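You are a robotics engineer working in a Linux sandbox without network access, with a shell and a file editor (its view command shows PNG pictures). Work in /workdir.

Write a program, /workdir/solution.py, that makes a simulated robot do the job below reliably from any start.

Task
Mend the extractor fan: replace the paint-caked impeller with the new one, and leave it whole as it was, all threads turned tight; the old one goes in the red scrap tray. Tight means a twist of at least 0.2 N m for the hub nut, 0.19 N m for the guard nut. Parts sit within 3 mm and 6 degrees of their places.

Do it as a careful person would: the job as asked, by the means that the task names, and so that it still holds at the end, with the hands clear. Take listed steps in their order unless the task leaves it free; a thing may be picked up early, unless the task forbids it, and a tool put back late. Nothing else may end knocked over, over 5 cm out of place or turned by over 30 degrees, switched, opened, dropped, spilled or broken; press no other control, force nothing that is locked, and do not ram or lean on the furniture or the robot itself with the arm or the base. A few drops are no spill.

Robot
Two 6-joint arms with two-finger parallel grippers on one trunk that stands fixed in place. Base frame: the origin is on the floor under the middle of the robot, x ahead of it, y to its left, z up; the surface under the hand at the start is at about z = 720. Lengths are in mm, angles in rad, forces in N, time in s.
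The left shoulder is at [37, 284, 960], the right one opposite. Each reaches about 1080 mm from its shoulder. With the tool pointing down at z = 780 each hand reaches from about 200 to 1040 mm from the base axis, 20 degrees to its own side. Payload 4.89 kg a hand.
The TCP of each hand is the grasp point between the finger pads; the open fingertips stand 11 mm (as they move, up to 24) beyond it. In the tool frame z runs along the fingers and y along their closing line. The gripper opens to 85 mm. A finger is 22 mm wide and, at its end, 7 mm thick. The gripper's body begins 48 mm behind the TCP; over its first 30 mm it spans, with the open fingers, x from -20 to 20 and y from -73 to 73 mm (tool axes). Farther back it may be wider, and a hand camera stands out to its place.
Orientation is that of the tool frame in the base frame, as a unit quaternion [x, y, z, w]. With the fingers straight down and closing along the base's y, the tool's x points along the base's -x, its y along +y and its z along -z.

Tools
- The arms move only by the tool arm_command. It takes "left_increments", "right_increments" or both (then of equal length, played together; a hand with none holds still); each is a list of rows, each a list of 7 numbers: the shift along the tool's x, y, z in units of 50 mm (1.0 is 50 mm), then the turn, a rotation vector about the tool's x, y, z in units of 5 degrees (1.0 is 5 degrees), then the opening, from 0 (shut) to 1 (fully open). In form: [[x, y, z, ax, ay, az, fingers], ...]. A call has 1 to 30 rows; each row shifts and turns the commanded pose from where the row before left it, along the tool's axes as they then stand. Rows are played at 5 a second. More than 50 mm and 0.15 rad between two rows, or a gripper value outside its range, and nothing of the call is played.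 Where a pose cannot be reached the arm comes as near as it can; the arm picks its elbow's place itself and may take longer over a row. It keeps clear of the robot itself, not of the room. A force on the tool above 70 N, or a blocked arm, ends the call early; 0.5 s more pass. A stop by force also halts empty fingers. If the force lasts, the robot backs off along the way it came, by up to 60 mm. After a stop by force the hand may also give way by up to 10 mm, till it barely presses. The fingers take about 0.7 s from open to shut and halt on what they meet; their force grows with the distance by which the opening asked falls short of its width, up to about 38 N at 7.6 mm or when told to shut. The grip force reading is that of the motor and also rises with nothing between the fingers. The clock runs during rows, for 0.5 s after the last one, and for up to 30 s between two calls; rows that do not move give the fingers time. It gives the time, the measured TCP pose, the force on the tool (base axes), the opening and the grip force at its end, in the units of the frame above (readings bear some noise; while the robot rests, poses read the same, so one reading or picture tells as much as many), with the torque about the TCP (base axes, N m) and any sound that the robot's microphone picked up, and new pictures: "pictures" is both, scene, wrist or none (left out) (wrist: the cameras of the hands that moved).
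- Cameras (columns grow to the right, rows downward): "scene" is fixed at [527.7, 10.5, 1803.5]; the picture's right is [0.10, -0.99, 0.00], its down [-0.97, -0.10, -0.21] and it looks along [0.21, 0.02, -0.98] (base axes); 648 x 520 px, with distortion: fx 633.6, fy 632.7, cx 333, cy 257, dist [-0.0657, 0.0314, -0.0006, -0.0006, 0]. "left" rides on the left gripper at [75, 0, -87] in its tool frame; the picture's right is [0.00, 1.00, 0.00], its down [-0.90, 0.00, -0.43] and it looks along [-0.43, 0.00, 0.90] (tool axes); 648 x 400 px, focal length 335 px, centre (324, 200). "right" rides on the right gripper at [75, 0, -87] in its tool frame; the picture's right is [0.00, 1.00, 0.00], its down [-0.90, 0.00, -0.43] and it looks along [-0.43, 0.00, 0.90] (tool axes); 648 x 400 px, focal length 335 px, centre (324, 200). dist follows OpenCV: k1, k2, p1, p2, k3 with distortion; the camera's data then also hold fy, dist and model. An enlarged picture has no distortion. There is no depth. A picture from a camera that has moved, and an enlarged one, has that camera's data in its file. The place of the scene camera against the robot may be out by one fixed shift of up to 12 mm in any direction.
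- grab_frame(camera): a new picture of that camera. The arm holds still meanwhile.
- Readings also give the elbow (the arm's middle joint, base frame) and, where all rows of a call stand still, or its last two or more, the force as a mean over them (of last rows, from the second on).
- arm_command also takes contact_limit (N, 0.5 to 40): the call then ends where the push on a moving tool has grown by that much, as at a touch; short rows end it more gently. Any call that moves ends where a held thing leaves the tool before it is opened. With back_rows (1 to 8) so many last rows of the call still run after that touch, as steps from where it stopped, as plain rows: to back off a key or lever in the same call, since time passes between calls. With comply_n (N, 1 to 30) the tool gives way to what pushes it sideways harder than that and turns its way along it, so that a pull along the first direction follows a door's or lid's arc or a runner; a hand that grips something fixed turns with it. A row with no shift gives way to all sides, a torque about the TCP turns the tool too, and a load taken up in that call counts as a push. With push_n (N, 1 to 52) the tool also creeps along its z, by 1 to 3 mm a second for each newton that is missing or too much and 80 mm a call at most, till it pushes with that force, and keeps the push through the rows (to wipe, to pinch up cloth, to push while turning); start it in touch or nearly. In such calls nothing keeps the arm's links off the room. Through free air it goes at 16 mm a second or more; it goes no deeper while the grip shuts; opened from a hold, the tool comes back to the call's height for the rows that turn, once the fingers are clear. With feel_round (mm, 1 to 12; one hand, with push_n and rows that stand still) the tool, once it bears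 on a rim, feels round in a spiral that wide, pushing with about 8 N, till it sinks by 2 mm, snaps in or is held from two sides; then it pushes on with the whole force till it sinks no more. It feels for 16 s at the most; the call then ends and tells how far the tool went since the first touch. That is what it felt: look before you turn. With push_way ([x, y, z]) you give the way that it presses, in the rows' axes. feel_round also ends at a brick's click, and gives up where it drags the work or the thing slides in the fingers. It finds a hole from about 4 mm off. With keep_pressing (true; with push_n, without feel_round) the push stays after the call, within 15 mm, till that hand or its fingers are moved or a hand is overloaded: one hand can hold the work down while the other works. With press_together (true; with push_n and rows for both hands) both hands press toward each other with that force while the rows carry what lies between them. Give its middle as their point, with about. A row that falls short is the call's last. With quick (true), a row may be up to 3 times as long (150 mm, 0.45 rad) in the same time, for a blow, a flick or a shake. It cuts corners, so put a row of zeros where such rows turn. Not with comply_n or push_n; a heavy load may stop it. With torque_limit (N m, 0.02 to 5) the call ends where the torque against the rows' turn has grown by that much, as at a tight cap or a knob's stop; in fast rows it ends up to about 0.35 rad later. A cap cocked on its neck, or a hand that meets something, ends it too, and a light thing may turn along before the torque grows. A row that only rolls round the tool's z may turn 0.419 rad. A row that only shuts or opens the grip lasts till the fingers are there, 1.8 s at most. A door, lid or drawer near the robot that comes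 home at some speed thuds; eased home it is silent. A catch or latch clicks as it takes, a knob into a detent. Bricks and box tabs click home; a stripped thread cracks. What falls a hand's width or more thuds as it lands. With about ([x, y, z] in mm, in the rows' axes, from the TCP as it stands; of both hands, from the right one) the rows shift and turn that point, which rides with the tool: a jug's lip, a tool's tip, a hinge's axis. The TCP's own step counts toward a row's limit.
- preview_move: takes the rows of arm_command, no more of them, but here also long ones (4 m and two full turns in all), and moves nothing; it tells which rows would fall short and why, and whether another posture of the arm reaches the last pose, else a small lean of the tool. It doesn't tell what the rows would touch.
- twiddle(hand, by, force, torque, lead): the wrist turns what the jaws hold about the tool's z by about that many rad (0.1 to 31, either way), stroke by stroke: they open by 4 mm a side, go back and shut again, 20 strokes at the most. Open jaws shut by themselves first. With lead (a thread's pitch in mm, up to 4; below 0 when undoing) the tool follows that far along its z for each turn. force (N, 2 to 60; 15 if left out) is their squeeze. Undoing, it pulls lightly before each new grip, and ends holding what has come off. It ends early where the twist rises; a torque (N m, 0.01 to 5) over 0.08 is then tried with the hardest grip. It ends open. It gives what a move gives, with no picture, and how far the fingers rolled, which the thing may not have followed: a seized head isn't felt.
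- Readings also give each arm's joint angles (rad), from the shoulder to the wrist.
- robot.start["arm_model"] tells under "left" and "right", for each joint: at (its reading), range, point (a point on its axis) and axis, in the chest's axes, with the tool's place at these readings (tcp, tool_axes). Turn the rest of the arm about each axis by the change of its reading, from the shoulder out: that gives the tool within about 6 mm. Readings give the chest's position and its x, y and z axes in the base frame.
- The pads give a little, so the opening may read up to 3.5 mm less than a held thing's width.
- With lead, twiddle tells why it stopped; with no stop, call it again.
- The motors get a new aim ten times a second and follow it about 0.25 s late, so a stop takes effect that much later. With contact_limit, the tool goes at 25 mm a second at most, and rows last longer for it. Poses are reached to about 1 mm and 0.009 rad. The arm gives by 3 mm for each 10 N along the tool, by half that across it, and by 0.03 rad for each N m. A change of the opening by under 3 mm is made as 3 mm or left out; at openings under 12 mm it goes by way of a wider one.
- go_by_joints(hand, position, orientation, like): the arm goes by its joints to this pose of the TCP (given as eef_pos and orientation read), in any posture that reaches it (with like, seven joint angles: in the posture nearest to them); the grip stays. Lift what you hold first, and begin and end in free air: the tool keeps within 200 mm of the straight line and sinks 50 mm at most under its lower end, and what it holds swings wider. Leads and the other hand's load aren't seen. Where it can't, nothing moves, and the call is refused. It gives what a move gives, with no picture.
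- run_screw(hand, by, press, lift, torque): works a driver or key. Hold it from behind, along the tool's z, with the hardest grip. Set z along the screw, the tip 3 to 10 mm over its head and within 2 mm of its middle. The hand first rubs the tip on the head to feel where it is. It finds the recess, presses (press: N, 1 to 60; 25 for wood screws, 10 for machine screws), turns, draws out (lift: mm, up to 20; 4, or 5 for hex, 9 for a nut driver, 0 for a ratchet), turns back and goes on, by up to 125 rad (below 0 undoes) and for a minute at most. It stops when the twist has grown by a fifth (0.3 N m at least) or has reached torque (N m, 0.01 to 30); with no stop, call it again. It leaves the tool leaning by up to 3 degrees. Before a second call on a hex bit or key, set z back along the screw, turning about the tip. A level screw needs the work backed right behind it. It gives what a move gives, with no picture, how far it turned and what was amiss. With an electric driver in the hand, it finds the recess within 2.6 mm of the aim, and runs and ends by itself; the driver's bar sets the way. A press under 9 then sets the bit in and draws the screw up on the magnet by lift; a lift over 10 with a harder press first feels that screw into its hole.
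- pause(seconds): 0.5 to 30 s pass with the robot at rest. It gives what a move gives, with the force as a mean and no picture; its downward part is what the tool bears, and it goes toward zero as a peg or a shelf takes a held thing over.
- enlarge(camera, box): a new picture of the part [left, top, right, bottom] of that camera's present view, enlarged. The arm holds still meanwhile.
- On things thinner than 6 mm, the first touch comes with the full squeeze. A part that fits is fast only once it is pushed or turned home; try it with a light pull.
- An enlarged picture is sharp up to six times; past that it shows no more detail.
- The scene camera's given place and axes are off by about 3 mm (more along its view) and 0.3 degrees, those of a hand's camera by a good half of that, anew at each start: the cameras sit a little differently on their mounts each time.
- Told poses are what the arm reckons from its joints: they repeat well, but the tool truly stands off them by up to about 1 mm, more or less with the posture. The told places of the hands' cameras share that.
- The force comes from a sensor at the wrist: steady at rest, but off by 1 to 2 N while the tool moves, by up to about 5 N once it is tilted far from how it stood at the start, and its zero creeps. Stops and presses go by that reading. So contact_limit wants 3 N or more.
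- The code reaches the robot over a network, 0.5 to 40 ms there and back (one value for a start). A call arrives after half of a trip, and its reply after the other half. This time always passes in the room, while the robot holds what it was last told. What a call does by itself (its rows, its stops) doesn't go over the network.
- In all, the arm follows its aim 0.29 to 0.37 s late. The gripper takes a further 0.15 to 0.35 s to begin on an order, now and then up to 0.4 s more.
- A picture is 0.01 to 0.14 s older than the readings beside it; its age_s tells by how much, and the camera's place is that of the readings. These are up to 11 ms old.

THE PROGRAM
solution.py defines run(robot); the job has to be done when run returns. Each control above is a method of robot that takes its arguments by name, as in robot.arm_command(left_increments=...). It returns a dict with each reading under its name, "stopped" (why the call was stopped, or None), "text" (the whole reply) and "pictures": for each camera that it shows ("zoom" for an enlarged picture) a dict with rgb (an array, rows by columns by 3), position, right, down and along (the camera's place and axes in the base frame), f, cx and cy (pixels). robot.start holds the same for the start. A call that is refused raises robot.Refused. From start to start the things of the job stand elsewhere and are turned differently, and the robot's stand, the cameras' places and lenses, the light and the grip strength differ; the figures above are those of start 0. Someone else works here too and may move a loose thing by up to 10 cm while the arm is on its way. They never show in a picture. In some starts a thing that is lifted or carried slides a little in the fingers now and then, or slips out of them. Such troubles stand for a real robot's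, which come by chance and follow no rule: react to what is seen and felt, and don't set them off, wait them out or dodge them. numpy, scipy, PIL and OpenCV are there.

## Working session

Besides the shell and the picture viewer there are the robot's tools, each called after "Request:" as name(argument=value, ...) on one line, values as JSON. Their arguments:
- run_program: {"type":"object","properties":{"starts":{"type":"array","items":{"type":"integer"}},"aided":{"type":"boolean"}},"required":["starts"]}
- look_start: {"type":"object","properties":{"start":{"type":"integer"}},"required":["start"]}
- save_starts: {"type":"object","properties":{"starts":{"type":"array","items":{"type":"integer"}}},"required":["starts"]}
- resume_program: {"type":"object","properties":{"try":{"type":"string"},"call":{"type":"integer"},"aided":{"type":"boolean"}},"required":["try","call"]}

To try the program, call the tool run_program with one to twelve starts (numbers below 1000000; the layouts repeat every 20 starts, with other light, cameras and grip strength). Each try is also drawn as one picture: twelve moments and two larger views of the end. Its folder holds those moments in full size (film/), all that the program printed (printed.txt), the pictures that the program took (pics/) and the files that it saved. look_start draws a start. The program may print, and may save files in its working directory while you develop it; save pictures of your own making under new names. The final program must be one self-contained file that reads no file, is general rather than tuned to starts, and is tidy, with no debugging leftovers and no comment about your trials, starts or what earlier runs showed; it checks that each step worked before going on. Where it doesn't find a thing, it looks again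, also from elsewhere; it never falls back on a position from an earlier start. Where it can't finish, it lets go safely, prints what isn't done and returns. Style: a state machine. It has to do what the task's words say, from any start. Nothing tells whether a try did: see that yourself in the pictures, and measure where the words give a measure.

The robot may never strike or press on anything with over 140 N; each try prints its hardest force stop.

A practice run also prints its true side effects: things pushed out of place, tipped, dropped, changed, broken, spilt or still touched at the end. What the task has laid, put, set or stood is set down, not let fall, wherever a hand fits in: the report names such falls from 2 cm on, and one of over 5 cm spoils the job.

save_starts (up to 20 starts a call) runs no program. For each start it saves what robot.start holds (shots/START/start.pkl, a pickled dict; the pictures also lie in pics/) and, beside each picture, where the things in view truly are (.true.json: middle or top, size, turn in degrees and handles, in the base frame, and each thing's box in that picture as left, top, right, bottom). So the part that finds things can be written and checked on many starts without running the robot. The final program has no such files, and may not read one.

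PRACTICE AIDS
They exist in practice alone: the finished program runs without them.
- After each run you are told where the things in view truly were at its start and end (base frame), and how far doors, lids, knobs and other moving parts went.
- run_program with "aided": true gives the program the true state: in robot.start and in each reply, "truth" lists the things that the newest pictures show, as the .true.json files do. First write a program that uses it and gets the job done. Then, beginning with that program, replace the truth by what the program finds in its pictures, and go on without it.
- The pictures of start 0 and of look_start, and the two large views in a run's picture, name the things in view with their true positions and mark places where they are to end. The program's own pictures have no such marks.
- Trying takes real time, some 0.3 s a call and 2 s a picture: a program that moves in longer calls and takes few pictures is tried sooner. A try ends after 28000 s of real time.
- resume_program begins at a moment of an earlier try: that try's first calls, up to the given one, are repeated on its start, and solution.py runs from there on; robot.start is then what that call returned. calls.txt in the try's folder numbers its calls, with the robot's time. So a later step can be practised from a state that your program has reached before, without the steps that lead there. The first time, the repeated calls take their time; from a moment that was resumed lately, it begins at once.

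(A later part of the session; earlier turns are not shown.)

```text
l move t=80.7/88 [500.9 229.3 849.3] e [ 0.9 -0.7 -0.7] [-0.1 -0.2 -0. ] F [0.5, 0.7, -1.2] Tz -0.03 gap 55.7 0.0 j6 -2.26

start 29: the program ran to its end; ended at 78 s after 68 calls; force stops 0; side effects: none; picture: runs/018_start29/film.png
truly, at the start (base frame, mm): new impeller middle [589.0, 271.0, 737.0], turned -140.0 degrees; fan guard middle [775.0, -95.0, 811.0], turned -90.0 degrees; hub nut middle [775.0, -95.0, 788.0], turned -90.0 degrees; guard nut middle [775.0, -9.0, 813.0], turned -90.0 degrees; guard nut middle [775.0, -181.0, 813.0], turned -90.0 degrees; paint-caked impeller middle [775.0, -98.0, 768.0], turned -90.0 degrees; fan scrap top [853.0, 251.0, 732.0], turned -90.0 degrees; fan housing middle [775.0, -95.0, 770.0], turned -90.0 degrees; extractor fan board middle [775.0, -95.0, 724.0], turned -90.0 degrees; red scrap tray middle [853.0, 251.0, 743.0], turned -90.0 degrees
truly, at the end (base frame, mm): new impeller middle [850.0, 248.0, 744.0], turned -138.0 degrees; fan guard middle [775.0, -95.0, 811.0], turned -90.0 degrees; hub nut middle [775.0, -95.0, 788.0], turned -90.0 degrees; guard nut middle [775.0, -9.0, 813.0], turned -90.0 degrees; guard nut middle [775.0, -181.0, 813.0], turned -90.0 degrees; paint-caked impeller middle [775.0, -98.0, 768.0], turned -90.0 degrees; fan scrap top [853.0, 251.0, 732.0], turned -90.0 degrees; fan housing middle [775.0, -95.0, 770.0], turned -90.0 degrees; extractor fan board middle [775.0, -95.0, 724.0], turned -90.0 degrees; red scrap tray middle [853.0, 251.0, 743.0], turned -90.0 degrees
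 stopped in row 7 (right hand): the force on the tool changed
        T new impeller (523.0, -38.0, 732.0, -138.0, 0)
r grip t=53.9/63 [526.  -35.3 757. ] e [0.5 0.4 0.1] [0.1 0.  0. ] F [0.0, -0.1, 0.1] Tz 0.0 gap 56.0 0.1 j6 0.466 
r move t=55.0/63 [525.7 -35.3 806.8] e [ 0.2  0.4 -0.1] [ 0.1 -0.1  0. ] F [0.0, -0.2, -0.5] Tz -0.02 gap 56.0 0.1 j6 0.466 
r move t=57.3/66 [ 599.9 -330.1  899.7] e [-0.1 -0.1 -0.3] [0.2 0.  0. ] F [0.1, 0.2, 0.1] Tz -0.01 gap 56.0 0.2 j6 -0.084 
l move t=59.5/68 [490.3 -60.7 830.2] e [-0.7 -0.8  1.2] [0.1 0.2 0.1] F [0.0, 1.0, 0.5] Tz -0.05 gap 59.8 0.0 j6 -1.707 
l move t=60.6/70 [523.1 -37.8 785.2] e [-0.7 -0.9  1.2] [-0.1  0.3  0. ] F [-0.2, 1.2, 0.6] Tz -0.05 gap 59.8 0.1 j6 -1.785 
l move t=62.3/72 [523.5 -37.7 760.2] e [-0.3 -0.8  1.2] [-0.1  0.2  0. ] F [0.1, 0.9, 1.0] Tz 0.0 gap 59.8 0.0 j6 -1.787 
l grip t=64.0/73 [523.4 -37.7 760.3] e [-0.4 -0.8  1.3] [-0.1  0.2  0. ] F [0.5, 0.8, 1.6] Tz -0.01 gap 37.4 36.9 j6 -1.787 
l move t=65.1/75 [523.3 -37.7 780.2] e [-0.5 -0.8  1.2] [-0.1  0.2  0. ] F [0.1, 1.2, -0.2] Tz -0.06 gap 37.4 37.2 j6 -1.787 
        T new impeller (523.0, -38.0, 752.0, -138.0, 0)
l move t=67.2/77 [524.  220.1 779.6] e [-1.  -0.9  0.6] [-0.1  0.2  0. ] F [-0.1, 0.9, -0.1] Tz -0.04 gap 37.4 36.9 j6 -2.257 
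        T new impeller (524.0, 220.0, 751.0, -138.0, 0)
l move t=68.6/79 [672.2 250.4 809. ] e [-0.8 -0.6  0. ] [-0.1  0.2  0. ] F [-0.1, 1.2, -0.3] Tz -0.05 gap 37.4 37.3 j6 -2.41 
        T new impeller (672.0, 250.0, 781.0, -138.0, 0)
l move t=70.5/83 [850.1 248.2 808.2] e [-1.2 -1.6 -0.8] [-0.1  0.2 -0.1] F [0.2, 1.2, -0.3] Tz -0.03 gap 37.4 36.8 j6 -2.461 
        T new impeller (850.0, 248.0, 780.0, -138.0, 0)
l move t=71.6/85 [850.4 248.2 780.3] e [-0.9 -1.6 -0.7] [-0.1  0.2  0. ] F [-0.1, 1.3, 0.3] Tz -0.06 gap 37.4 36.4 j6 -2.461 
        T new impeller (851.0, 248.0, 752.0, -138.0, 0)
l move t=73.6/88 [850.3 248.1 772.3] e [-1.  -1.7  0. ] [-0.1  0.2 -0.1] F [0.3, 1.4, 1.1] Tz -0.06 gap 37.4 37.1 j6 -2.461 stopped in row 7 (left hand): the force on the tool changed 
        T new impeller (850.0, 248.0, 744.0, -138.0, 0)
l grip t=74.9/89 [850.3 248.1 772.3] e [-1.  -1.7  0. ] [-0.1  0.2 -0.1] F [0.0, 1.4, 0.4] Tz -0.05 gap 55.6 0.1 j6 -2.461 
l move t=75.9/90 [850.4 248.3 822.4] e [-0.9 -1.5  0.1] [-0.1  0.2 -0.1] F [0.7, 1.3, 0.3] Tz -0.04 gap 55.6 0.1 j6 -2.461 
l move t=78.4/92 [498.9 229.4 850.2] e [-1.1 -0.6  0.2] [-0.2  0.  -0. ] F [0.1, 1.0, 0.9] Tz -0.04 gap 55.6 0.0 j6 -2.257

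start 30: the program ran to its end; ended at 79 s after 68 calls; force stops 0; side effects: none; picture: runs/018_start30/film.png
truly, at the start (base frame, mm): new impeller middle [599.0, 243.0, 738.0], turned -130.0 degrees; fan guard middle [775.0, -145.0, 811.0], turned -90.0 degrees; hub nut middle [775.0, -145.0, 788.0], turned -90.0 degrees; guard nut middle [775.0, -59.0, 813.0], turned -90.0 degrees; guard nut middle [775.0, -231.0, 813.0], turned -90.0 degrees; paint-caked impeller middle [775.0, -148.0, 768.0], turned -90.0 degrees; fan scrap top [853.0, 201.0, 732.0], turned -90.0 degrees; fan housing middle [775.0, -145.0, 770.0], turned -90.0 degrees; extractor fan board middle [775.0, -145.0, 724.0], turned -90.0 degrees
truly, at the end (base frame, mm): new impeller middle [850.0, 198.0, 744.0], turned -125.0 degrees; fan guard middle [775.0, -145.0, 811.0], turned -90.0 degrees; hub nut middle [775.0, -145.0, 788.0], turned -90.0 degrees; guard nut middle [775.0, -59.0, 813.0], turned -90.0 degrees; guard nut middle [775.0, -231.0, 813.0], turned -90.0 degrees; paint-caked impeller middle [775.0, -148.0, 768.0], turned -90.0 degrees; fan scrap top [853.0, 201.0, 732.0], turned -90.0 degrees; fan housing middle [775.0, -145.0, 770.0], turned -90.0 degrees; extractor fan board middle [775.0, -145.0, 724.0], turned -90.0 degrees; red scrap tray middle [853.0, 201.0, 743.0], turned -90.0 degrees
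-85.0, 732.0, -126.0, 0)
r grip t=53.4/64 [526.2 -82.1 757.4] e [0.2 1.1 0. ] [0. 0. 0.] F [0.3, -0.2, 0.5] Tz 0.0 gap 55.3 0.1 j6 0.393 
r move t=54.5/64 [526.1 -82.2 807.3] e [ 0.1  1.  -0.1] [ 0.  -0.1  0. ] F [-0.2, -0.7, -0.4] Tz -0.01 gap 55.3 0.2 j6 0.393 
r move t=56.6/67 [ 600.5 -330.3  900.1] e [ 0.5 -0.3  0.1] [0.1 0.  0. ] F [0.6, 0.0, -0.4] Tz -0.01 gap 55.3 0.1 j6 -0.084 
l move t=59.3/69 [ 490.8 -105.9  829.5] e [-0.7  0.5  0.5] [0.2 0.  0.1] F [0.3, -0.1, 0.8] Tz 0.07 gap 59.7 0.1 j6 -1.653 
l move t=60.4/71 [523.9 -83.1 784.4] e [-0.4  0.4  0.4] [-0.1  0.1  0. ] F [0.4, -0.6, 0.6] Tz 0.11 gap 59.7 0.0 j6 -1.728 
l move t=62.1/73 [524.  -83.1 759.6] e [-0.3  0.4  0.6] [-0.  -0.  -0.1] F [0.5, -0.1, 1.0] Tz 0.1 gap 59.7 0.0 j6 -1.728 
l grip t=64.2/76 [524.1 -83.1 759.7] e [-0.2  0.4  0.7] [-0.  -0.  -0.1] F [0.3, 0.0, 0.7] Tz 0.09 gap 35.5 42.4 j6 -1.728 
        T new impeller (523.0, -85.0, 732.0, -125.0, 0)
l move t=65.3/78 [523.9 -82.8 779.2] e [-0.4  0.7  0.2] [-0.  -0.  -0.1] F [0.5, 0.1, -0.2] Tz 0.06 gap 35.5 42.5 j6 -1.728 
        T new impeller (523.0, -85.0, 752.0, -125.0, 0)
l move t=67.4/80 [524.  171.5 779.2] e [-1.   0.5  0.2] [-0.  -0.  -0.1] F [0.2, -0.6, -0.2] Tz 0.11 gap 35.5 42.7 j6 -2.149 
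        T new impeller (523.0, 170.0, 752.0, -125.0, 0)
l move t=68.9/83 [672.3 201.1 809.1] e [-0.7  0.1  0.1] [-0.2  0.  -0. ] F [-0.5, -0.1, -0.1] Tz 0.02 gap 35.5 42.1 j6 -2.323 
        T new impeller (671.0, 200.0, 782.0, -125.0, 0)
        T new impeller (672.0, 200.0, 782.0, -125.0, 0)
l move t=70.8/86 [850.5 199.3 809. ] e [-0.8 -0.5  0. ] [-0. -0. -0.] F [0.0, 0.4, 0.2] Tz 0.02 gap 35.5 41.7 j6 -2.395 
        T new impeller (850.0, 198.0, 781.0, -125.0, 0)
l move t=71.9/88 [850.5 199.2 781.1] e [-0.8 -0.6  0.1] [-0. -0. -0.] F [0.5, 0.0, 0.2] Tz 0.07 gap 35.5 42.7 j6 -2.395 
        T new impeller (850.0, 198.0, 754.0, -125.0, 0)
l move t=74.0/90 [850.3 199.5 771.7] e [-1.  -0.3  0. ] [-0. -0. -0.] F [0.4, 0.2, 1.5] Tz 0.04 gap 35.5 42.7 j6 -2.395 stopped in row 8 (left hand): the force on the tool changed 
        T new impeller (850.0, 198.0, 744.0, -125.0, 0)
l grip t=75.3/92 [850.3 199.5 771.7] e [-1.  -0.3  0. ] [-0. -0. -0.] F [-0.1, 0.0, 0.9] Tz 0.04 gap 55.3 0.2 j6 -2.395 
l move t=76.4/93 [850.7 199.7 821.2] e [-0.6 -0.1 -0.5] [-0. -0. -0.] F [0.1, -0.1, -0.2] Tz 0.05 gap 55.3 0.2 j6 -2.396 
l move t=78.9/95 [499.2 230.1 849.7] e [-0.8  0.1 -0.3] [-0.1 -0.2 -0.1] F [0.2, -0.3, 0.4] Tz 0.08 gap 55.3 0.0 j6 -2.258

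start 31: the program ran to its end; ended at 78 s after 68 calls; force stops 0; side effects: none; picture: runs/018_start31/film.png
truly, at the start (base frame, mm): new impeller middle [614.0, 248.0, 740.0], turned -117.0 degrees; fan guard middle [775.0, -95.0, 811.0], turned -90.0 degrees; hub nut middle [775.0, -95.0, 788.0], turned -90.0 degrees; guard nut middle [775.0, -9.0, 813.0], turned -90.0 degrees; guard nut middle [775.0, -181.0, 813.0], turned -90.0 degrees; paint-caked impeller middle [775.0, -98.0, 768.0], turned -90.0 degrees; fan scrap top [853.0, 251.0, 732.0], turned -90.0 degrees; red scrap tray middle [853.0, 251.0, 743.0], turned -90.0 degrees; fan housing middle [775.0, -95.0, 770.0], turned -90.0 degrees; extractor fan board middle [775.0, -95.0, 724.0], turned -90.0 degrees
truly, at the end (base frame, mm): new impeller middle [851.0, 247.0, 744.0], turned -117.0 degrees; fan guard middle [775.0, -95.0, 811.0], turned -90.0 degrees; hub nut middle [775.0, -95.0, 788.0], turned -90.0 degrees; guard nut middle [775.0, -9.0, 813.0], turned -90.0 degrees; guard nut middle [775.0, -181.0, 813.0], turned -90.0 degrees; paint-caked impeller middle [775.0, -98.0, 768.0], turned -90.0 degrees; fan scrap top [853.0, 251.0, 732.0], turned -90.0 degrees; fan housing middle [775.0, -95.0, 770.0], turned -90.0 degrees; extractor fan board middle [775.0, -95.0, 724.0], turned -90.0 degrees; red scrap tray middle [853.0, 251.0, 743.0], turned -90.0 degrees
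732.0, -117.0, 0)
r grip t=53.0/66 [525.7 -34.8 757. ] e [0.2 0.2 0. ] [-0.1 -0.   0.1] F [-0.3, 0.4, 0.0] Tz 0.01 gap 55.1 0.0 j6 0.466 
        T new impeller (525.0, -38.0, 732.0, -116.0, 0)
r move t=54.1/67 [525.3 -35.  806.9] e [-0.2 -0.  -0.1] [-0.1 -0.1  0.1] F [-0.5, 1.0, -0.8] Tz 0.0 gap 55.1 0.1 j6 0.466 
r move t=56.4/69 [ 600.3 -330.3  899.9] e [ 0.3 -0.3 -0.1] [ 0.1 -0.1  0.1] F [-0.6, 0.7, -0.2] Tz 0.01 gap 55.1 0.0 j6 -0.086 
l move t=58.7/70 [492.  -59.1 828.5] e [-0.  -0.  -0.5] [0.3 0.  0.1] F [2.2, -0.2, -1.4] Tz 0.1 gap 59.9 0.0 j6 -1.71 
l move t=59.9/72 [525.8 -35.9 784.1] e [1.  0.2 0.1] [ 0.1  0.  -0.1] F [2.0, -0.6, -1.1] Tz 0.11 gap 59.9 0.1 j6 -1.791 
l move t=61.6/74 [525.7 -35.7 758.7] e [ 0.9  0.4 -0.3] [ 0.1  0.  -0.1] F [2.8, -0.2, -0.9] Tz 0.14 gap 59.9 0.0 j6 -1.792 
l grip t=63.5/76 [525.6 -35.7 758.7] e [ 0.8  0.4 -0.3] [ 0.1  0.  -0.1] F [2.8, -0.1, -0.6] Tz 0.15 gap 35.9 35.3 j6 -1.792 
        T new impeller (525.0, -39.0, 732.0, -117.0, 0)
l move t=64.7/78 [524.8 -35.5 778.6] e [ 0.   0.6 -0.4] [ 0.1  0.  -0.1] F [2.4, -0.5, -1.5] Tz 0.13 gap 35.9 34.8 j6 -1.791 
        T new impeller (524.0, -38.0, 752.0, -117.0, 0)
l move t=66.8/81 [525.8 221.7 779.5] e [0.8 0.7 0.5] [ 0.1  0.  -0.1] F [2.4, -0.6, -1.7] Tz 0.15 gap 35.9 35.0 j6 -2.262 
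        T new impeller (525.0, 219.0, 753.0, -117.0, 0)
l move t=68.2/83 [673.5 251.3 809.4] e [0.5 0.3 0.4] [ 0.1  0.  -0.1] F [2.2, 0.0, -1.7] Tz 0.08 gap 35.9 34.7 j6 -2.412 
        T new impeller (673.0, 248.0, 782.0, -117.0, 0)
l move t=70.2/86 [852.1 250.  809. ] e [0.8 0.2 0. ] [ 0.1  0.  -0.1] F [1.8, -0.1, -1.6] Tz 0.08 gap 35.9 34.9 j6 -2.464 
        T new impeller (851.0, 247.0, 782.0, -117.0, 0)
l move t=71.3/88 [852.  250.  781.6] e [0.7 0.2 0.6] [ 0.1 -0.  -0. ] F [2.3, 0.3, -2.0] Tz 0.08 gap 35.9 34.8 j6 -2.464 
        T new impeller (851.0, 247.0, 755.0, -117.0, 0)
l move t=73.5/91 [852.1 250.2 770.9] e [0.8 0.4 0. ] [ 0.1  0.  -0.1] F [3.0, -0.2, -0.6] Tz 0.15 gap 35.9 34.7 j6 -2.464 stopped in row 8 (left hand): the force on the tool changed 
        T new impeller (851.0, 247.0, 744.0, -117.0, 0)
l grip t=74.8/93 [852.1 250.2 770.9] e [0.8 0.4 0. ] [ 0.1  0.  -0.1] F [2.7, -0.2, -1.2] Tz 0.14 gap 55.6 0.0 j6 -2.464 
l move t=75.9/94 [852.1 250.2 820.6] e [ 0.8  0.4 -0.3] [ 0.1  0.  -0.1] F [2.2, 0.1, -1.4] Tz 0.08 gap 55.6 0.1 j6 -2.464 
l move t=78.4/96 [500.3 230.7 849.1] e [ 0.3  0.7 -0.9] [ 0.1 -0.1 -0.1] F [2.4, -0.1, -1.6] Tz 0.12 gap 55.6 0.1 j6 -2.262

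start 32: the program ran to its end; ended at 84 s after 68 calls; force stops 0; side effects: none; picture: runs/018_start32/film.png
truly, at the start (base frame, mm): new impeller middle [729.0, 241.0, 739.0], turned 10.0 degrees; fan guard middle [825.0, -195.0, 811.0], turned -90.0 degrees; hub nut middle [825.0, -195.0, 788.0], turned -90.0 degrees; guard nut middle [825.0, -109.0, 813.0], turned -90.0 degrees; guard nut middle [825.0, -281.0, 813.0], turned -90.0 degrees; paint-caked impeller middle [825.0, -198.0, 768.0], turned -90.0 degrees; fan scrap top [903.0, 151.0, 732.0], turned -90.0 degrees
truly, at the end (base frame, mm): new impeller middle [906.0, 151.0, 744.0], turned 9.0 degrees; fan guard middle [825.0, -195.0, 811.0], turned -90.0 degrees; guard nut middle [825.0, -109.0, 813.0], turned -90.0 degrees; guard nut middle [825.0, -281.0, 813.0], turned -90.0 degrees; paint-caked impeller middle [825.0, -198.0, 768.0], turned -90.0 degrees; fan scrap top [903.0, 151.0, 732.0], turned -90.0 degrees; fan housing middle [825.0, -195.0, 770.0], turned -90.0 degrees; extractor fan board middle [825.0, -195.0, 724.0], turned -90.0 degrees; red scrap tray middle [903.0, 151.0, 743.0], turned -90.0 degrees
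[-0.3  0.  -0.1] [0.  0.1 0. ] F [-0.1, -0.2, 0.6] Tz 0.01 gap 55.7 0.2 j6 0.276 
        T new impeller (510.0, -176.0, 732.0, 7.0, 0)
r move t=58.5/64 [ 574.2 -136.4  800. ] e [-0.5 -0.8 -0.3] [0. 0. 0.] F [-0.4, -0.3, -0.4] Tz -0.01 gap 55.7 0.1 j6 0.274 
r move t=60.4/65 [ 599.3 -330.3  899.6] e [-0.7 -0.3 -0.4] [0.1 0.  0. ] F [-0.7, -0.1, -0.1] Tz -0.01 gap 55.7 0.1 j6 -0.084 
l move t=63.5/67 [ 472.3 -201.2  828.2] e [ 0.2 -0.6 -0.8] [0.4 0.1 0.2] F [0.9, 0.7, -0.8] Tz -0.06 gap 59.2 0.1 j6 -1.531 
l move t=64.8/69 [ 505.6 -178.3  784.4] e [ 0.7 -0.7  0.4] [0.1 0.1 0.1] F [0.5, -0.9, -0.3] Tz 0.05 gap 59.2 0.0 j6 -1.597 
l move t=66.5/71 [ 505.5 -178.1  758.5] e [ 0.6 -0.5 -0.5] [ 0.2  0.  -0. ] F [1.4, 0.2, -1.0] Tz 0.01 gap 59.2 0.1 j6 -1.599 
l grip t=68.7/73 [ 505.5 -178.1  758.6] e [ 0.6 -0.5 -0.4] [ 0.1  0.  -0.1] F [1.6, -0.3, -0.4] Tz 0.05 gap 35.7 47.8 j6 -1.599 
        T new impeller (510.0, -177.0, 732.0, 9.0, 0)
l move t=69.8/75 [ 505.6 -177.9  778.5] e [ 0.7 -0.3 -0.5] [ 0.2  0.  -0. ] F [0.6, 0.3, -1.1] Tz -0.05 gap 35.7 47.7 j6 -1.599 
        T new impeller (510.0, -176.0, 752.0, 9.0, 0)
l move t=72.1/78 [574.6 120.3 779.4] e [-0.4 -0.7  0.4] [0.1 0.1 0.1] F [1.7, -0.5, -1.3] Tz 0.06 gap 35.7 47.9 j6 -2.101 
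        T new impeller (579.0, 122.0, 753.0, 9.0, 0)
l move t=73.7/80 [723.1 150.8 809.6] e [ 0.1 -0.2  0.6] [0.1 0.1 0.1] F [1.1, 0.1, -0.6] Tz -0.01 gap 35.7 48.3 j6 -2.269 
        T new impeller (728.0, 153.0, 783.0, 9.0, 0)
l move t=75.6/83 [901.  149.4 809.2] e [-0.3 -0.4  0.2] [ 0.1  0.  -0.1] F [0.5, -0.2, -1.5] Tz -0.01 gap 35.7 47.5 j6 -2.347 
        T new impeller (906.0, 151.0, 783.0, 9.0, 0)
        T new impeller (906.0, 151.0, 782.0, 9.0, 0)
l move t=76.8/85 [900.9 149.5 781.2] e [-0.4 -0.3  0.2] [ 0.2  0.  -0. ] F [1.1, -0.2, -1.2] Tz 0.02 gap 35.7 47.9 j6 -2.347 
        T new impeller (906.0, 151.0, 755.0, 9.0, 0)
l move t=79.0/88 [901.3 149.7 770.6] e [ 0.  -0.1  0. ] [ 0.1 -0.   0.1] F [0.4, -0.5, 1.2] Tz 0.02 gap 35.7 48.1 j6 -2.347 stopped in row 8 (left hand): the force on the tool changed 
        T new impeller (906.0, 151.0, 744.0, 9.0, 0)
l grip t=80.3/89 [901.2 149.7 770.5] e [-0.1 -0.1 -0.1] [ 0.1 -0.1 -0.1] F [0.3, -0.6, 0.0] Tz 0.0 gap 55.1 0.1 j6 -2.347 
l move t=81.4/90 [901.1 149.6 819.6] e [-0.2 -0.2 -1. ] [ 0.1  0.  -0.1] F [0.5, 0.0, -1.6] Tz -0.01 gap 55.1 0.0 j6 -2.347 
l move t=84.4/92 [500.5 230.  850.4] e [0.5 0.  0.4] [ 0.1 -0.3 -0.1] F [0.3, -0.3, -0.8] Tz 0.0 gap 55.1 0.1 j6 -2.258

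start 35: the program ran to its end; ended at 83 s after 68 calls; force stops 0; side effects: none; picture: runs/018_start35/film.png
truly, at the start (base frame, mm): new impeller middle [702.0, 300.0, 740.0], turned -99.0 degrees; fan guard middle [825.0, -95.0, 811.0], turned -90.0 degrees; hub nut middle [825.0, -95.0, 788.0], turned -90.0 degrees; guard nut middle [825.0, -9.0, 813.0], turned -90.0 degrees; guard nut middle [825.0, -181.0, 813.0], turned -90.0 degrees; paint-caked impeller middle [825.0, -98.0, 768.0], turned -90.0 degrees; fan scrap top [903.0, 251.0, 732.0], turned -90.0 degrees; red scrap tray middle [903.0, 251.0, 743.0], turned -90.0 degrees; fan housing middle [825.0, -95.0, 770.0], turned -90.0 degrees; extractor fan board middle [825.0, -95.0, 724.0], turned -90.0 degrees
truly, at the end (base frame, mm): new impeller middle [903.0, 248.0, 744.0], turned -99.0 degrees; fan guard middle [825.0, -95.0, 811.0], turned -90.0 degrees; guard nut middle [825.0, -9.0, 813.0], turned -90.0 degrees; guard nut middle [825.0, -181.0, 813.0], turned -90.0 degrees; paint-caked impeller middle [825.0, -98.0, 768.0], turned -90.0 degrees; fan scrap top [903.0, 251.0, 732.0], turned -90.0 degrees; fan housing middle [825.0, -95.0, 770.0], turned -90.0 degrees; extractor fan board middle [825.0, -95.0, 724.0], turned -90.0 degrees; red scrap tray middle [903.0, 251.0, 743.0], turned -90.0 degrees
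force on the tool changed
        T new impeller (574.0, -39.0, 732.0, -99.0, 0)
r grip t=56.5/57 [574.5 -35.5 757.5] e [-0.  -0.9  0. ] [0. 0. 0.] F [-0.3, 0.0, 0.4] Tz 0.02 gap 55.2 0.0 j6 0.431 
r move t=57.7/58 [574.5 -35.5 807.7] e [-0.  -0.9  0.2] [0. 0. 0.] F [-0.3, 0.1, -0.6] Tz -0.02 gap 55.2 0.0 j6 0.431 
r move t=60.8/60 [ 600.  -329.9  900.6] e [0.  0.1 0.6] [0. 0. 0.] F [-0.1, 0.2, -0.5] Tz 0.0 gap 55.2 0.0 j6 -0.082 
l move t=63.2/62 [538.4 -59.8 828.6] e [-1.6 -0.  -0.4] [ 0.1  0.1 -0.1] F [1.4, 0.3, -0.1] Tz 0.02 gap 60.0 0.1 j6 -1.778 
l move t=64.3/64 [571.4 -36.7 783.9] e [-1.4  0.1 -0.1] [-0.   0.1 -0.2] F [1.3, 0.3, -0.2] Tz 0.0 gap 60.0 0.0 j6 -1.852 
l move t=66.0/65 [571.3 -36.6 758.8] e [-1.5  0.2 -0.2] [ 0.1  0.  -0.1] F [1.6, 0.2, -0.3] Tz 0.05 gap 59.5 0.1 j6 -1.852 
l grip t=68.0/67 [571.2 -36.6 758.9] e [-1.6  0.2 -0.1] [ 0.1  0.  -0.1] F [1.4, 0.2, 0.2] Tz 0.05 gap 38.0 36.8 j6 -1.852 
        T new impeller (574.0, -38.0, 732.0, -99.0, 0)
l move t=69.1/69 [571.2 -36.7 778.5] e [-1.6  0.1 -0.5] [ 0.1  0.  -0.1] F [1.1, -0.1, -0.6] Tz 0.0 gap 38.0 36.3 j6 -1.852 
        T new impeller (574.0, -38.0, 751.0, -99.0, 0)
l move t=71.1/71 [574.6 221.8 778.8] e [-0.4  0.8 -0.2] [ 0.  -0.  -0.2] F [1.0, -0.5, -1.2] Tz 0.05 gap 38.0 36.8 j6 -2.304 
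        T new impeller (577.0, 221.0, 752.0, -99.0, 0)
l move t=72.6/73 [722.6 251.1 808.6] e [-0.4  0.1 -0.4] [ 0.1  0.  -0.1] F [1.1, -0.2, -0.3] Tz 0.04 gap 38.0 36.3 j6 -2.433 
        T new impeller (725.0, 250.0, 782.0, -99.0, 0)
l move t=74.5/75 [900.5 249.7 808.6] e [-0.8 -0.1 -0.4] [ 0.1  0.  -0.1] F [0.9, -0.4, -0.2] Tz 0.03 gap 38.0 36.7 j6 -2.477 
        T new impeller (903.0, 248.0, 781.0, -99.0, 0)
l move t=75.7/77 [900.7 249.3 780.3] e [-0.6 -0.5 -0.7] [ 0.1  0.  -0.1] F [1.4, -0.4, -0.4] Tz 0.06 gap 38.0 36.5 j6 -2.477 
        T new impeller (903.0, 248.0, 753.0, -99.0, 0)
l move t=77.8/80 [900.9 249.3 771.4] e [-0.4 -0.5  0. ] [ 0.1  0.  -0.1] F [1.4, -0.1, 0.5] Tz 0.07 gap 38.0 36.4 j6 -2.477 stopped in row 8 (left hand): the force on the tool changed 
        T new impeller (903.0, 248.0, 744.0, -99.0, 0)
l grip t=79.0/81 [900.9 249.3 771.4] e [-0.4 -0.5  0. ] [ 0.1  0.  -0.1] F [1.1, 0.0, 0.1] Tz 0.04 gap 56.0 0.0 j6 -2.477 
l move t=80.1/82 [901.1 249.3 821.1] e [-0.2 -0.5 -0.3] [ 0.  -0.  -0.2] F [0.9, -0.3, -0.1] Tz 0.0 gap 56.0 0.0 j6 -2.477 
l move t=83.0/84 [500.  229.6 850.4] e [ 0.  -0.4  0.4] [-0.1 -0.1 -0.3] F [0.9, 0.2, -0.4] Tz 0.01 gap 56.0 0.1 j6 -2.262

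start 37: the program ran to its end; ended at 80 s after 69 calls; force stops 0; side effects: none; picture: runs/018_start37/film.png
truly, at the start (base frame, mm): new impeller middle [695.0, 90.0, 740.0], turned 159.0 degrees; fan guard middle [825.0, -195.0, 811.0], turned -90.0 degrees; hub nut middle [825.0, -195.0, 788.0], turned -90.0 degrees; guard nut middle [825.0, -109.0, 813.0], turned -90.0 degrees; guard nut middle [825.0, -281.0, 813.0], turned -90.0 degrees; paint-caked impeller middle [825.0, -198.0, 768.0], turned -90.0 degrees; fan scrap top [903.0, 151.0, 732.0], turned -90.0 degrees; fan housing middle [825.0, -195.0, 770.0], turned -90.0 degrees; extractor fan board middle [825.0, -195.0, 724.0], turned -90.0 degrees
truly, at the end (base frame, mm): new impeller middle [896.0, 147.0, 744.0], turned 159.0 degrees; fan guard middle [825.0, -195.0, 811.0], turned -90.0 degrees; hub nut middle [825.0, -195.0, 788.0], turned -90.0 degrees; guard nut middle [825.0, -109.0, 813.0], turned -90.0 degrees; guard nut middle [825.0, -281.0, 813.0], turned -90.0 degrees; paint-caked impeller middle [825.0, -198.0, 768.0], turned -90.0 degrees; fan scrap top [903.0, 151.0, 732.0], turned -90.0 degrees; fan housing middle [825.0, -195.0, 770.0], turned -90.0 degrees; extractor fan board middle [825.0, -195.0, 724.0], turned -90.0 degrees; red scrap tray middle [903.0, 151.0, 743.0], turned -90.0 degrees
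2 0.1 j6 0.272 
r move t=57.1/68 [ 600.2 -330.8  899.8] e [ 0.2 -0.8 -0.2] [-0.   0.1  0. ] F [0.2, -0.3, -0.2] Tz 0.0 gap 55.2 0.0 j6 -0.084 
l move t=60.0/70 [ 537.9 -161.2  829.6] e [-1.8 -0.8  0.6] [ 0.1  0.1 -0.1] F [-0.6, 0.9, 2.1] Tz -0.11 gap 59.1 0.1 j6 -1.658 
l move t=61.0/73 [ 571.  -138.1  784.2] e [-1.4 -0.6  0.2] [-0.1  0.2 -0.1] F [-0.7, 0.5, 2.6] Tz -0.07 gap 59.1 0.0 j6 -1.726 
        T new impeller (575.0, -192.0, 732.0, 158.0, 0)
MOVED LATE [  4. -57.   0.]
l move t=62.0/74 [ 574.6 -194.8  784.2] e [-1.8 -0.3  0.2] [ 0.1  0.1 -0.1] F [-0.1, 0.9, 2.4] Tz -0.08 gap 59.1 0.1 j6 -1.67 
        T new impeller (576.0, -205.0, 732.0, 158.0, 0)
l move t=63.6/75 [ 575.2 -195.3  759.8] e [-1.2 -0.8  0.8] [-0.2  0.1 -0.1] F [-0.4, 0.9, 2.4] Tz -0.06 gap 59.1 0.0 j6 -1.672 
l grip t=65.7/78 [ 575.2 -195.5  760.2] e [-1.2 -1.   1.2] [-0.   0.1 -0.1] F [-0.5, 1.5, 4.9] Tz -0.1 gap 36.4 45.5 j6 -1.672 
        T new impeller (571.0, -196.0, 732.0, 159.0, 0)
l move t=66.7/79 [ 575.2 -195.2  779.4] e [-1.2 -0.7  0.4] [-0.   0.1 -0.1] F [-0.5, 0.8, 1.7] Tz -0.11 gap 36.4 45.2 j6 -1.672 
        T new impeller (571.0, -196.0, 751.0, 159.0, 0)
l move t=69.0/82 [574.4 120.4 778.2] e [-0.6 -0.6 -0.8] [-0.   0.1 -0.1] F [0.0, 0.7, 1.7] Tz -0.05 gap 36.4 45.2 j6 -2.103 
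        T new impeller (569.0, 120.0, 750.0, 159.0, 0)
l move t=70.5/83 [722.3 150.6 809.2] e [-0.7 -0.4  0.2] [-0.2  0.1 -0.1] F [-0.2, 0.7, 1.8] Tz -0.08 gap 36.4 44.9 j6 -2.271 
        T new impeller (718.0, 150.0, 781.0, 159.0, 0)
l move t=72.3/86 [900.1 148.5 808.1] e [-1.2 -1.3 -0.9] [-0.2  0.  -0. ] F [-0.6, 0.8, 2.1] Tz -0.09 gap 36.4 44.9 j6 -2.347 
        T new impeller (895.0, 148.0, 780.0, 159.0, 0)
l move t=73.3/88 [900.1 148.7 779.8] e [-1.2 -1.1 -1.2] [-0.2  0.1 -0.1] F [-0.3, 1.0, 2.1] Tz -0.08 gap 36.4 45.1 j6 -2.347 
        T new impeller (895.0, 148.0, 752.0, 159.0, 0)
l move t=75.3/90 [900.5 147.9 772.3] e [-0.8 -1.9  0. ] [-0.   0.1 -0.1] F [0.0, 0.7, 2.8] Tz -0.07 gap 36.4 45.3 j6 -2.347 stopped in row 7 (left hand): the force on the tool changed 
        T new impeller (896.0, 147.0, 744.0, 159.0, 0)
l grip t=76.5/92 [900.5 147.9 772.2] e [-0.8 -1.9 -0.1] [-0.   0.1 -0.1] F [-0.2, 0.9, 2.4] Tz -0.06 gap 55.6 0.1 j6 -2.347 
l move t=77.5/92 [900.2 148.2 822.1] e [-1.1 -1.6 -0.2] [-0.   0.1 -0.1] F [-0.1, 0.9, 2.3] Tz -0.09 gap 55.6 0.1 j6 -2.347 
l move t=80.3/95 [499.8 229.7 850.2] e [-0.2 -0.3  0.2] [-0.1 -0.  -0.2] F [0.0, 1.0, 1.9] Tz -0.08 gap 55.6 0.1 j6 -2.262
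```

```bash
cd /workdir; grep -l MOVED runs/01[78]*/printed.txt; cut -c1-200 runs/017_start7/printed.txt | head -60
```

```text
runs/018_start25/printed.txt
runs/018_start37/printed.txt
        T new impeller (685.0, 230.0, 734.0, -98.0, 5)
        T fan guard (875.0, -145.0, 811.0, -90.0, 0)
        T hub nut (875.0, -145.0, 788.0, -90.0, 0)
        T guard nut0 (875.0, -59.0, 813.0, -90.0, 0)
        T guard nut1 (875.0, -231.0, 813.0, -90.0, 0)
        T paint-caked impeller (875.0, -148.0, 768.0, -90.0, 0)
        T fan scrap (919.0, 84.0, 732.0, 46.0, None)
        T fan housing (875.0, -145.0, 770.0, -90.0, 0)
l move t=1.3/1 [ 449.7  180.3 1073.9] e [-0.3  0.3  0. ] [-0.1 -0.1  0. ] F [0.5, -0.4, 0.1] Tz 0.0 gap 85.1 0.0 j6 0.255 
r move t=4.0/3 [ 720.2 -130.4 1020.8] e [ 0.2 -0.4  0.8] [0. 0. 0.] F [-0.2, 0.4, -0.6] Tz 0.0 gap 85.1 0.2 j6 0.227 
        T extractor fan board (875.0, -145.0, 724.0, -90.0, 0)
        T red scrap tray (919.0, 84.0, 743.0, 46.0, 0)
r move t=5.8/5 [ 865.  -145.1  925.3] e [ 0.  -0.1  0.3] [0.  0.1 0. ] F [0.1, 0.0, -0.6] Tz 0.0 gap 85.1 0.1 j6 0.171 
        T leaflet (1164.0, -200.0, 853.0, -93.0, 0)
r move t=9.2/9 [ 600.4 -329.7  950.2] e [0.4 0.3 0.2] [0. 0. 0.] F [-0.2, -0.1, -0.7] Tz 0.0 gap 85.1 0.1 j6 -0.082 
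l move t=13.7/12 [500.2 230.1 899.9] e [ 0.2  0.1 -0.1] [ 0.1 -0.1  0. ] F [0.9, -1.1, 0.6] Tz 0.11 gap 85.1 0.1 j6 -2.255 
l move t=15.3/14 [675.1 144.6 899.7] e [ 0.1 -0.4 -0.3] [-0.   0.2  0. ] F [0.9, -0.8, -0.1] Tz 0.08 gap 85.1 0.0 j6 -2.229 
l move t=17.1/15 [834.8 125.4 849.1] e [-0.2  0.4 -0.9] [-0.   0.2  0. ] F [1.2, -0.7, 0.4] Tz 0.11 gap 85.1 0.0 j6 -2.29 
l move t=18.7/17 [674.8 144.7 860.1] e [-0.2 -0.3  0.1] [-0.1 -0.  -0.1] F [1.0, -0.6, 0.2] Tz 0.09 gap 85.1 0.0 j6 -2.232 
l move t=19.8/19 [650.7 209.4 830.9] e [-0.3  0.2 -0.1] [-0.3 -0.2 -0.2] F [1.4, -1.1, 0.6] Tz 0.14 gap 59.2 0.0 j6 -2.33 
l move t=20.9/21 [683.7 232.3 786.2] e [-0.1  0.1  0.2] [-0.3  0.  -0.2] F [0.7, -1.1, 0.2] Tz 0.1 gap 59.2 0.1 j6 -2.384 
l move t=22.6/21 [683.8 232.5 760.8] e [ 0.   0.3 -0.2] [-0.1 -0.  -0.1] F [0.8, -0.9, 0.9] Tz 0.08 gap 59.2 0.0 j6 -2.386 
l grip t=24.7/23 [683.8 232.5 761. ] e [0.  0.3 0. ] [-0.1 -0.  -0.1] F [0.9, -1.0, 1.0] Tz 0.09 gap 38.3 38.8 j6 -2.386 
        T new impeller (685.0, 230.0, 735.0, -98.0, 5)
l move t=25.8/25 [683.9 232.4 778.6] e [ 0.1  0.2 -0.4] [-0.1 -0.  -0.1] F [0.8, -1.0, -0.9] Tz 0.1 gap 38.3 38.2 j6 -2.386 
        T new impeller (686.0, 230.0, 752.0, -98.0, 5)
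l move t=28.7/29 [623.5 -86.8 778.5] e [ 0.2 -0.6 -0.5] [-0.1 -0.  -0.2] F [1.2, -0.6, -0.3] Tz 0.09 gap 38.3 39.0 j6 -1.848 
        T new impeller (625.0, -90.0, 752.0, -98.0, 5)
l move t=29.6/31 [623.5 -86.5 768.4] e [ 0.2 -0.3 -0.6] [-0.1 -0.  -0.2] F [0.7, -0.6, -0.1] Tz 0.07 gap 38.3 38.4 j6 -1.848 
        T new impeller (625.0, -90.0, 742.0, -98.0, 5)
l move t=31.6/34 [623.6 -86.5 759.2] e [ 0.3 -0.3  0. ] [-0.1 -0.  -0.1] F [1.2, -0.6, 1.3] Tz 0.09 gap 38.0 38.5 j6 -1.848 stopped in row 7 (left hand): the force on the tool changed 
        T new impeller (625.0, -90.0, 733.0, -97.0, 4)
l grip t=33.1/35 [623.6 -86.5 759.2] e [ 0.3 -0.3  0. ] [-0.1 -0.  -0.1] F [1.3, -1.0, 0.6] Tz 0.12 gap 56.0 0.1 j6 -1.848 
        T new impeller (624.0, -90.0, 732.0, -98.0, 0)
l move t=34.1/36 [623.4 -86.4 809.3] e [ 0.1 -0.2  0.1] [-0.1 -0.  -0.2] F [1.2, -0.5, -0.6] Tz 0.07 gap 56.0 0.0 j6 -1.848 
l move t=36.8/38 [479.4 250.  880.6] e [-0.6  0.   0.6] [-0.2 -0.1 -0.3] F [0.9, -1.2, 0.4] Tz 0.12 gap 56.0 0.0 j6 -2.295 
r move t=39.0/40 [615.3 -86.2 854.4] e [0.8 0.4 0.4] [-0.1  0.   0. ] F [0.4, 0.0, -0.7] Tz -0.01 gap 55.3 0.1 j6 0.333 
r move t=40.1/42 [625.1 -86.  783.9] e [ 0.6  0.6 -0.1] [0.  0.1 0. ] F [-0.3, -0.3, -0.6] Tz 0.01 gap 55.3 0.1 j6 0.328 
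r move t=41.9/44 [625.3 -86.  758.4] e [0.8 0.6 0.9] [0. 0. 0.] F [0.0, -0.4, -0.1] Tz 0.01 gap 55.3 0.0 j6 0.328 
r grip t=44.0/46 [625.3 -86.  758.5] e [0.8 0.6 1. ] [0. 0. 0.] F [-0.1, -0.1, -0.2] Tz 0.01 gap 37.6 38.9 j6 0.328 
r move t=45.1/49 [625.2 -85.8 777.6] e [0.7 0.8 0.1] [0. 0. 0.] F [0.3, 0.1, -1.8] Tz -0.02 gap 37.6 38.5 j6 0.328 
        T new impeller (624.0, -90.0, 751.0, -98.0, 0)
r move t=46.5/51 [ 625.6 -236.8  777.8] e [ 1.1 -0.2  0.3] [0. 0. 0.] F [-0.3, 0.2, -1.0] Tz 0.0 gap 37.6 39.2 j6 0.086 
        T new impeller (624.0, -240.0, 752.0, -98.0, 0)
r move t=47.6/52 [ 625.4 -236.5  848.2] e [0.9 0.1 0.7] [0. 0. 0.] F [-0.1, -0.3, -1.3] Tz -0.01 gap 37.6 38.8 j6 0.086 
        T new impeller (624.0, -240.0, 822.0, -98.0, 0)
r move t=48.7/55 [ 625.5 -236.7  777.8] e [ 1.  -0.1  0.3] [0. 0. 0.] F [-0.4, -0.1, -0.8] Tz 0.01 gap 37.6 38.6 j6 0.086 
        T new impeller (624.0, -240.0, 752.0, -98.0, 0)
r move t=51.1/58 [625.4 -87.1 778.2] e [ 0.9 -0.5  0.7] [0. 0. 0.] F [0.4, -0.4, -1.4] Tz 0.0 gap 37.6 38.8 j6 0.326 
        T new impeller (624.0, -90.0, 752.0, -98.0, 0)
r move t=52.0/60 [625.6 -87.1 768. ] e [ 1.1 -0.5  0.5] [0. 0. 0.] F [-0.2, 0.4, -0.4] Tz 0.0 gap 37.6 38.8 j6 0.326 
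        T new impeller (625.0, -90.0, 742.0, -98.0, 0)
r move t=54.0/62 [625.4 -86.8 758.4] e [ 0.9 -0.2  0. ] [0. 0. 0.] F [0.8, -0.2, 0.3] Tz 0.01 gap 37.6 38.1 j6 0.326 stopped in row 8 (right hand): the force on the tool changed
        T new impeller (625.0, -90.0, 732.0, -98.0, 0)
r grip t=55.5/64 [625.4 -86.8 758.4] e [ 0.9 -0.2  0. ] [0. 0. 0.] F [0.5, 0.0, -0.5] Tz 0.01 gap 55.6 0.0 j6 0.326 
        T new impeller (624.0, -90.0, 732.0, -98.0, 0)
r move t=56.7/65 [625.6 -86.7 808.2] e [ 1.1 -0.1 -0.2] [0.1 0.  0. ] F [0.1, 0.7, -0.5] Tz -0.01 gap 55.6 0.1 j6 0.326 
r move t=59.7/67 [ 601.  -329.3  899.4] e [ 1.   0.7 -0.6] [0. 0. 0.] F [-0.3, -0.1, -0.6] Tz 0.0 gap 55.6 0.2 j6 -0.082 
l move t=62.5/70 [ 588.4 -112.5  829.8] e [-1.6 -1.7  0.8] [-0.  -0.  -0.1] F [1.2, -0.2, 0.5] Tz 0.05 gap 59.9 0.0 j6 -1.777 
l move t=63.6/73 [621.5 -88.9 785.3] e [-1.3 -1.1  1.3] [-0.1 -0.  -0.1] F [0.9, -0.7, 0.4] Tz 0.09 gap 59.9 0.1 j6 -1.843 
```

```bash
cd /workdir; for s in 25 32 37; do echo == $s; grep -v "^        T [^n]" runs/018_start$s/printed.txt | sed 's/ e \[.*gap/ gap/' | cut -c1-120 | sed -n '/t=5[2-9]/,/t=6[89]/p' | head -24; done; python3 - <<'E'
import re,glob,numpy as np
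# in-hand drift of the impeller between grip and release
for f in sorted(glob.glob('/workdir/runs/01[78]*/printed.txt')):
    out=[];held=False;T=None;p=None;seq=[]
    L=open(f).read().split('\n')
    for i,l in enumerate(L):
        m=re.match(r'([lr]) (\w+) t=\S+ \[([^\]]*)\].*gap (\S+)',l)
        if m:
            p=np.array(m[3].split(),float); g=float(m[4])
            j=i+1
            while j<len(L) and L[j].startswith('     '):
                k=re.match(r'\s+T new impeller \((.*)\)',L[j])
                if k: T=np.array(k[1].split(','),float)
                j+=1
            if 30<g<45: seq.append(np.r_[T[:3]-p,T[3:]])
            elif seq:
                s=np.array(seq[:-1]); out.append((np.abs(s-s[0]).max(0).round(0).astype(int).tolist())); seq=[]
    print(f.split('/')[-2],out)
E
```

```text
== 25
r move t=52.0/54 [524.  -86.1 777.1] gap 35.3 42.9 j6 0.389 
        T new impeller (521.0, -85.0, 751.0, 158.0, 0)
r move t=52.9/55 [524.2 -85.8 767. ] gap 35.3 43.0 j6 0.389 
        T new impeller (521.0, -85.0, 741.0, 158.0, 0)
r move t=54.9/57 [524.  -85.8 757.8] gap 35.3 42.9 j6 0.389 stopped in row 7 (right hand): the force on the tool changed
        T new impeller (521.0, -85.0, 732.0, 158.0, 0)
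r grip t=56.2/59 [524.  -85.8 757.8] gap 55.2 0.1 j6 0.389 
r move t=57.2/59 [523.5 -86.2 807.6] gap 55.2 0.0 j6 0.389 
r move t=60.2/61 [ 599.  -329.5  901. ] gap 55.2 0.1 j6 -0.08 
l move t=62.9/64 [ 489.1 -109.4  828.5] gap 59.6 0.1 j6 -1.644 
l move t=64.0/66 [522.3 -86.8 783.5] gap 59.6 0.0 j6 -1.719 
        T new impeller (499.0, -16.0, 732.0, 161.0, 0)
MOVED LATE [-21.9  69.2   0. ]
l move t=65.1/66 [500.7 -17.7 784.1] gap 59.6 0.0 j6 -1.784 
        T new impeller (492.0, 3.0, 732.0, 161.0, 0)
l move t=66.8/68 [500.7 -17.4 765. ] gap 59.6 0.3 j6 -1.78 stopped in row 5 (left hand): the force on the tool changed 
l grip t=68.2/70 [500.5 -18.3 769.2] gap 0.0 33.1 j6 -1.78 
== 32
r move t=52.8/58 [ 574.  -135.9  767.8] gap 0.0 35.7 j6 0.276 
r move t=55.7/61 [ 574.5 -135.7  750.3] gap 0.0 35.3 j6 0.274 stopped in row 10 (right hand): the force on the tool chan
        T new impeller (519.0, -165.0, 745.0, 16.0, 21)
r grip t=57.4/63 [ 574.4 -135.6  750.2] gap 55.7 0.2 j6 0.276 
        T new impeller (510.0, -176.0, 732.0, 7.0, 0)
r move t=58.5/64 [ 574.2 -136.4  800. ] gap 55.7 0.1 j6 0.274 
r move t=60.4/65 [ 599.3 -330.3  899.6] gap 55.7 0.1 j6 -0.084 
l move t=63.5/67 [ 472.3 -201.2  828.2] gap 59.2 0.1 j6 -1.531 
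l move t=64.8/69 [ 505.6 -178.3  784.4] gap 59.2 0.0 j6 -1.597 
l move t=66.5/71 [ 505.5 -178.1  758.5] gap 59.2 0.1 j6 -1.599 
l grip t=68.7/73 [ 505.5 -178.1  758.6] gap 35.7 47.8 j6 -1.599 
== 37
r move t=53.0/64 [ 574.3 -136.   758.3] gap 35.2 45.2 j6 0.274 stopped in row 8 (right hand): the force on the tool chan
        T new impeller (571.0, -135.0, 732.0, 158.0, 0)
r grip t=54.2/65 [ 574.3 -136.1  758.3] gap 55.2 0.0 j6 0.274 
r move t=55.2/66 [ 574.2 -137.   807.9] gap 55.2 0.1 j6 0.272 
r move t=57.1/68 [ 600.2 -330.8  899.8] gap 55.2 0.0 j6 -0.084 
l move t=60.0/70 [ 537.9 -161.2  829.6] gap 59.1 0.1 j6 -1.658 
l move t=61.0/73 [ 571.  -138.1  784.2] gap 59.1 0.0 j6 -1.726 
        T new impeller (575.0, -192.0, 732.0, 158.0, 0)
MOVED LATE [  4. -57.   0.]
l move t=62.0/74 [ 574.6 -194.8  784.2] gap 59.1 0.1 j6 -1.67 
        T new impeller (576.0, -205.0, 732.0, 158.0, 0)
l move t=63.6/75 [ 575.2 -195.3  759.8] gap 59.1 0.0 j6 -1.672 
l grip t=65.7/78 [ 575.2 -195.5  760.2] gap 36.4 45.5 j6 -1.672 
        T new impeller (571.0, -196.0, 732.0, 159.0, 0)
l move t=66.7/79 [ 575.2 -195.2  779.4] gap 36.4 45.2 j6 -1.672 
        T new impeller (571.0, -196.0, 751.0, 159.0, 0)
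l move t=69.0/82 [574.4 120.4 778.2] gap 36.4 45.2 j6 -2.103 
017_start0 [[1, 0, 0, 0, 0], [0, 0, 0, 1, 0], [1, 1, 0, 0, 0]]
017_start3 [[0, 1, 0, 0, 0], [1, 1, 0, 0, 0], [1, 1, 1, 0, 0]]
017_start7 [[1, 1, 1, 0, 0], [1, 1, 1, 0, 0], [1, 0, 0, 0, 0]]Traceback (most recent call last):
  File "<stdin>", line 15, in <module>
TypeError: 'NoneType' object is not subscriptable
```

```bash
cd /workdir; grep -v "^        T [^n]" runs/018_start32/printed.txt | sed 's/ e \[.*F /F /' | cut -c1-170 | sed -n '/t=4[0-9]\./,/t=57/p' | head -30; cat > drift.py <<'E'
import re,glob,sys,numpy as np
for f in sorted(glob.glob(sys.argv[1])):
    out=[];held=False;T=None;p=None;seq=[]
    L=open(f).read().split('\n')
    for i,l in enumerate(L):
        k=re.match(r'\s+T new impeller \((.*)\)',l)
        if k and T is None: T=np.array(k[1].split(','),float)
        m=re.match(r'([lr]) (\w+) t=\S+ \[([^\]]*)\].*gap (\S+)',l)
        if m:
            p=np.array(m[3].split(),float); g=float(m[4])
            j=i+1
            while j<len(L) and L[j].startswith('     '):
                k=re.match(r'\s+T new impeller \((.*)\)',L[j])
                if k: T=np.array(k[1].split(','),float)
                j+=1
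            if 30<g<45 and T is not None: seq.append(np.r_[T[:3]-p,T[3:]])
            elif len(seq)>1:
                s=np.array(seq[:-1]); out.append((np.abs(s-s[0]).max(0).round(0).astype(int).tolist())); seq=[]
    print(f.split('/')[-2],out)
E
python3 drift.py 'runs/018*/printed.txt'
```

```text
r move t=41.0/47 [ 573.8 -136.8  784.2]F [-0.4, -0.3, 0.1] Tz 0.01 gap 55.1 0.1 j6 0.274 
        T new impeller (515.0, -166.0, 732.0, 11.0, 0)
r move t=42.8/48 [ 574.2 -137.   757.8]F [-0.2, -0.1, 0.5] Tz 0.01 gap 55.1 0.1 j6 0.272 
r grip t=45.4/50 [ 573.8 -135.6  757.8]F [-0.1, -0.6, 0.5] Tz 0.0 gap 0.0 35.3 j6 0.276 
        T new impeller (516.0, -166.0, 732.0, 17.0, 0)
r move t=46.6/52 [ 574.6 -136.3  777.7]F [-0.2, -0.1, -0.7] Tz -0.01 gap 0.0 34.6 j6 0.274 
r move t=48.1/53 [ 574.  -286.1  778. ]F [0.2, 0.0, 0.0] Tz -0.01 gap 0.0 35.4 j6 -0.002 
r move t=49.2/54 [ 573.9 -285.8  847.5]F [-0.2, -0.3, -0.4] Tz -0.02 gap 0.0 35.6 j6 0.0 
r move t=50.4/56 [ 574.3 -285.7  777.4]F [-0.1, 0.5, -0.4] Tz 0.01 gap 0.0 35.7 j6 0.0 
r move t=51.9/57 [ 573.9 -135.5  777.3]F [-0.4, -0.4, 0.0] Tz 0.0 gap 0.0 34.9 j6 0.276 
r move t=52.8/58 [ 574.  -135.9  767.8]F [-0.5, -0.2, 0.4] Tz 0.0 gap 0.0 35.7 j6 0.276 
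r move t=55.7/61 [ 574.5 -135.7  750.3]F [0.1, -0.8, 2.0] Tz 0.02 gap 0.0 35.3 j6 0.274 stopped in row 10 (right hand): the force on the tool change
        T new impeller (519.0, -165.0, 745.0, 16.0, 21)
r grip t=57.4/63 [ 574.4 -135.6  750.2]F [-0.1, -0.2, 0.6] Tz 0.01 gap 55.7 0.2 j6 0.276 
018_start21 [[1, 1, 0, 0, 0], [1, 1, 0, 0, 0], [0, 1, 1, 0, 0]]
018_start22 [[1, 0, 0, 0, 0], [1, 0, 0, 0, 0], [1, 1, 0, 0, 0]]
018_start24 [[1, 0, 0, 0, 0], [0, 1, 1, 0, 0], [1, 0, 0, 0, 0]]
018_start25 [[0, 0, 1, 0, 0], [1, 1, 0, 0, 0]]
018_start26 [[0, 1, 0, 0, 0], [1, 1, 1, 1, 0], [0, 1, 0, 0, 0]]
018_start28 [[0, 1, 0, 0, 0], [1, 0, 1, 1, 0], [1, 1, 0, 0, 0]]
018_start29 [[1, 0, 1, 0, 0], [1, 1, 0, 0, 0], [1, 0, 0, 0, 0]]
018_start30 [[0, 1, 0, 0, 0], [1, 0, 1, 0, 0], [1, 1, 1, 0, 0]]
018_start31 [[1, 1, 1, 0, 0], [1, 1, 1, 0, 0], [0, 1, 1, 0, 0]]
018_start32 [[0, 0, 0, 0, 0], [1, 1, 1, 0, 0]]
018_start35 [[0, 1, 0, 0, 0], [0, 1, 0, 0, 0], [0, 1, 1, 0, 0]]
018_start37 [[0, 0, 1, 0, 0], [0, 1, 0, 1, 0], [1, 0, 0, 0, 0]]
```

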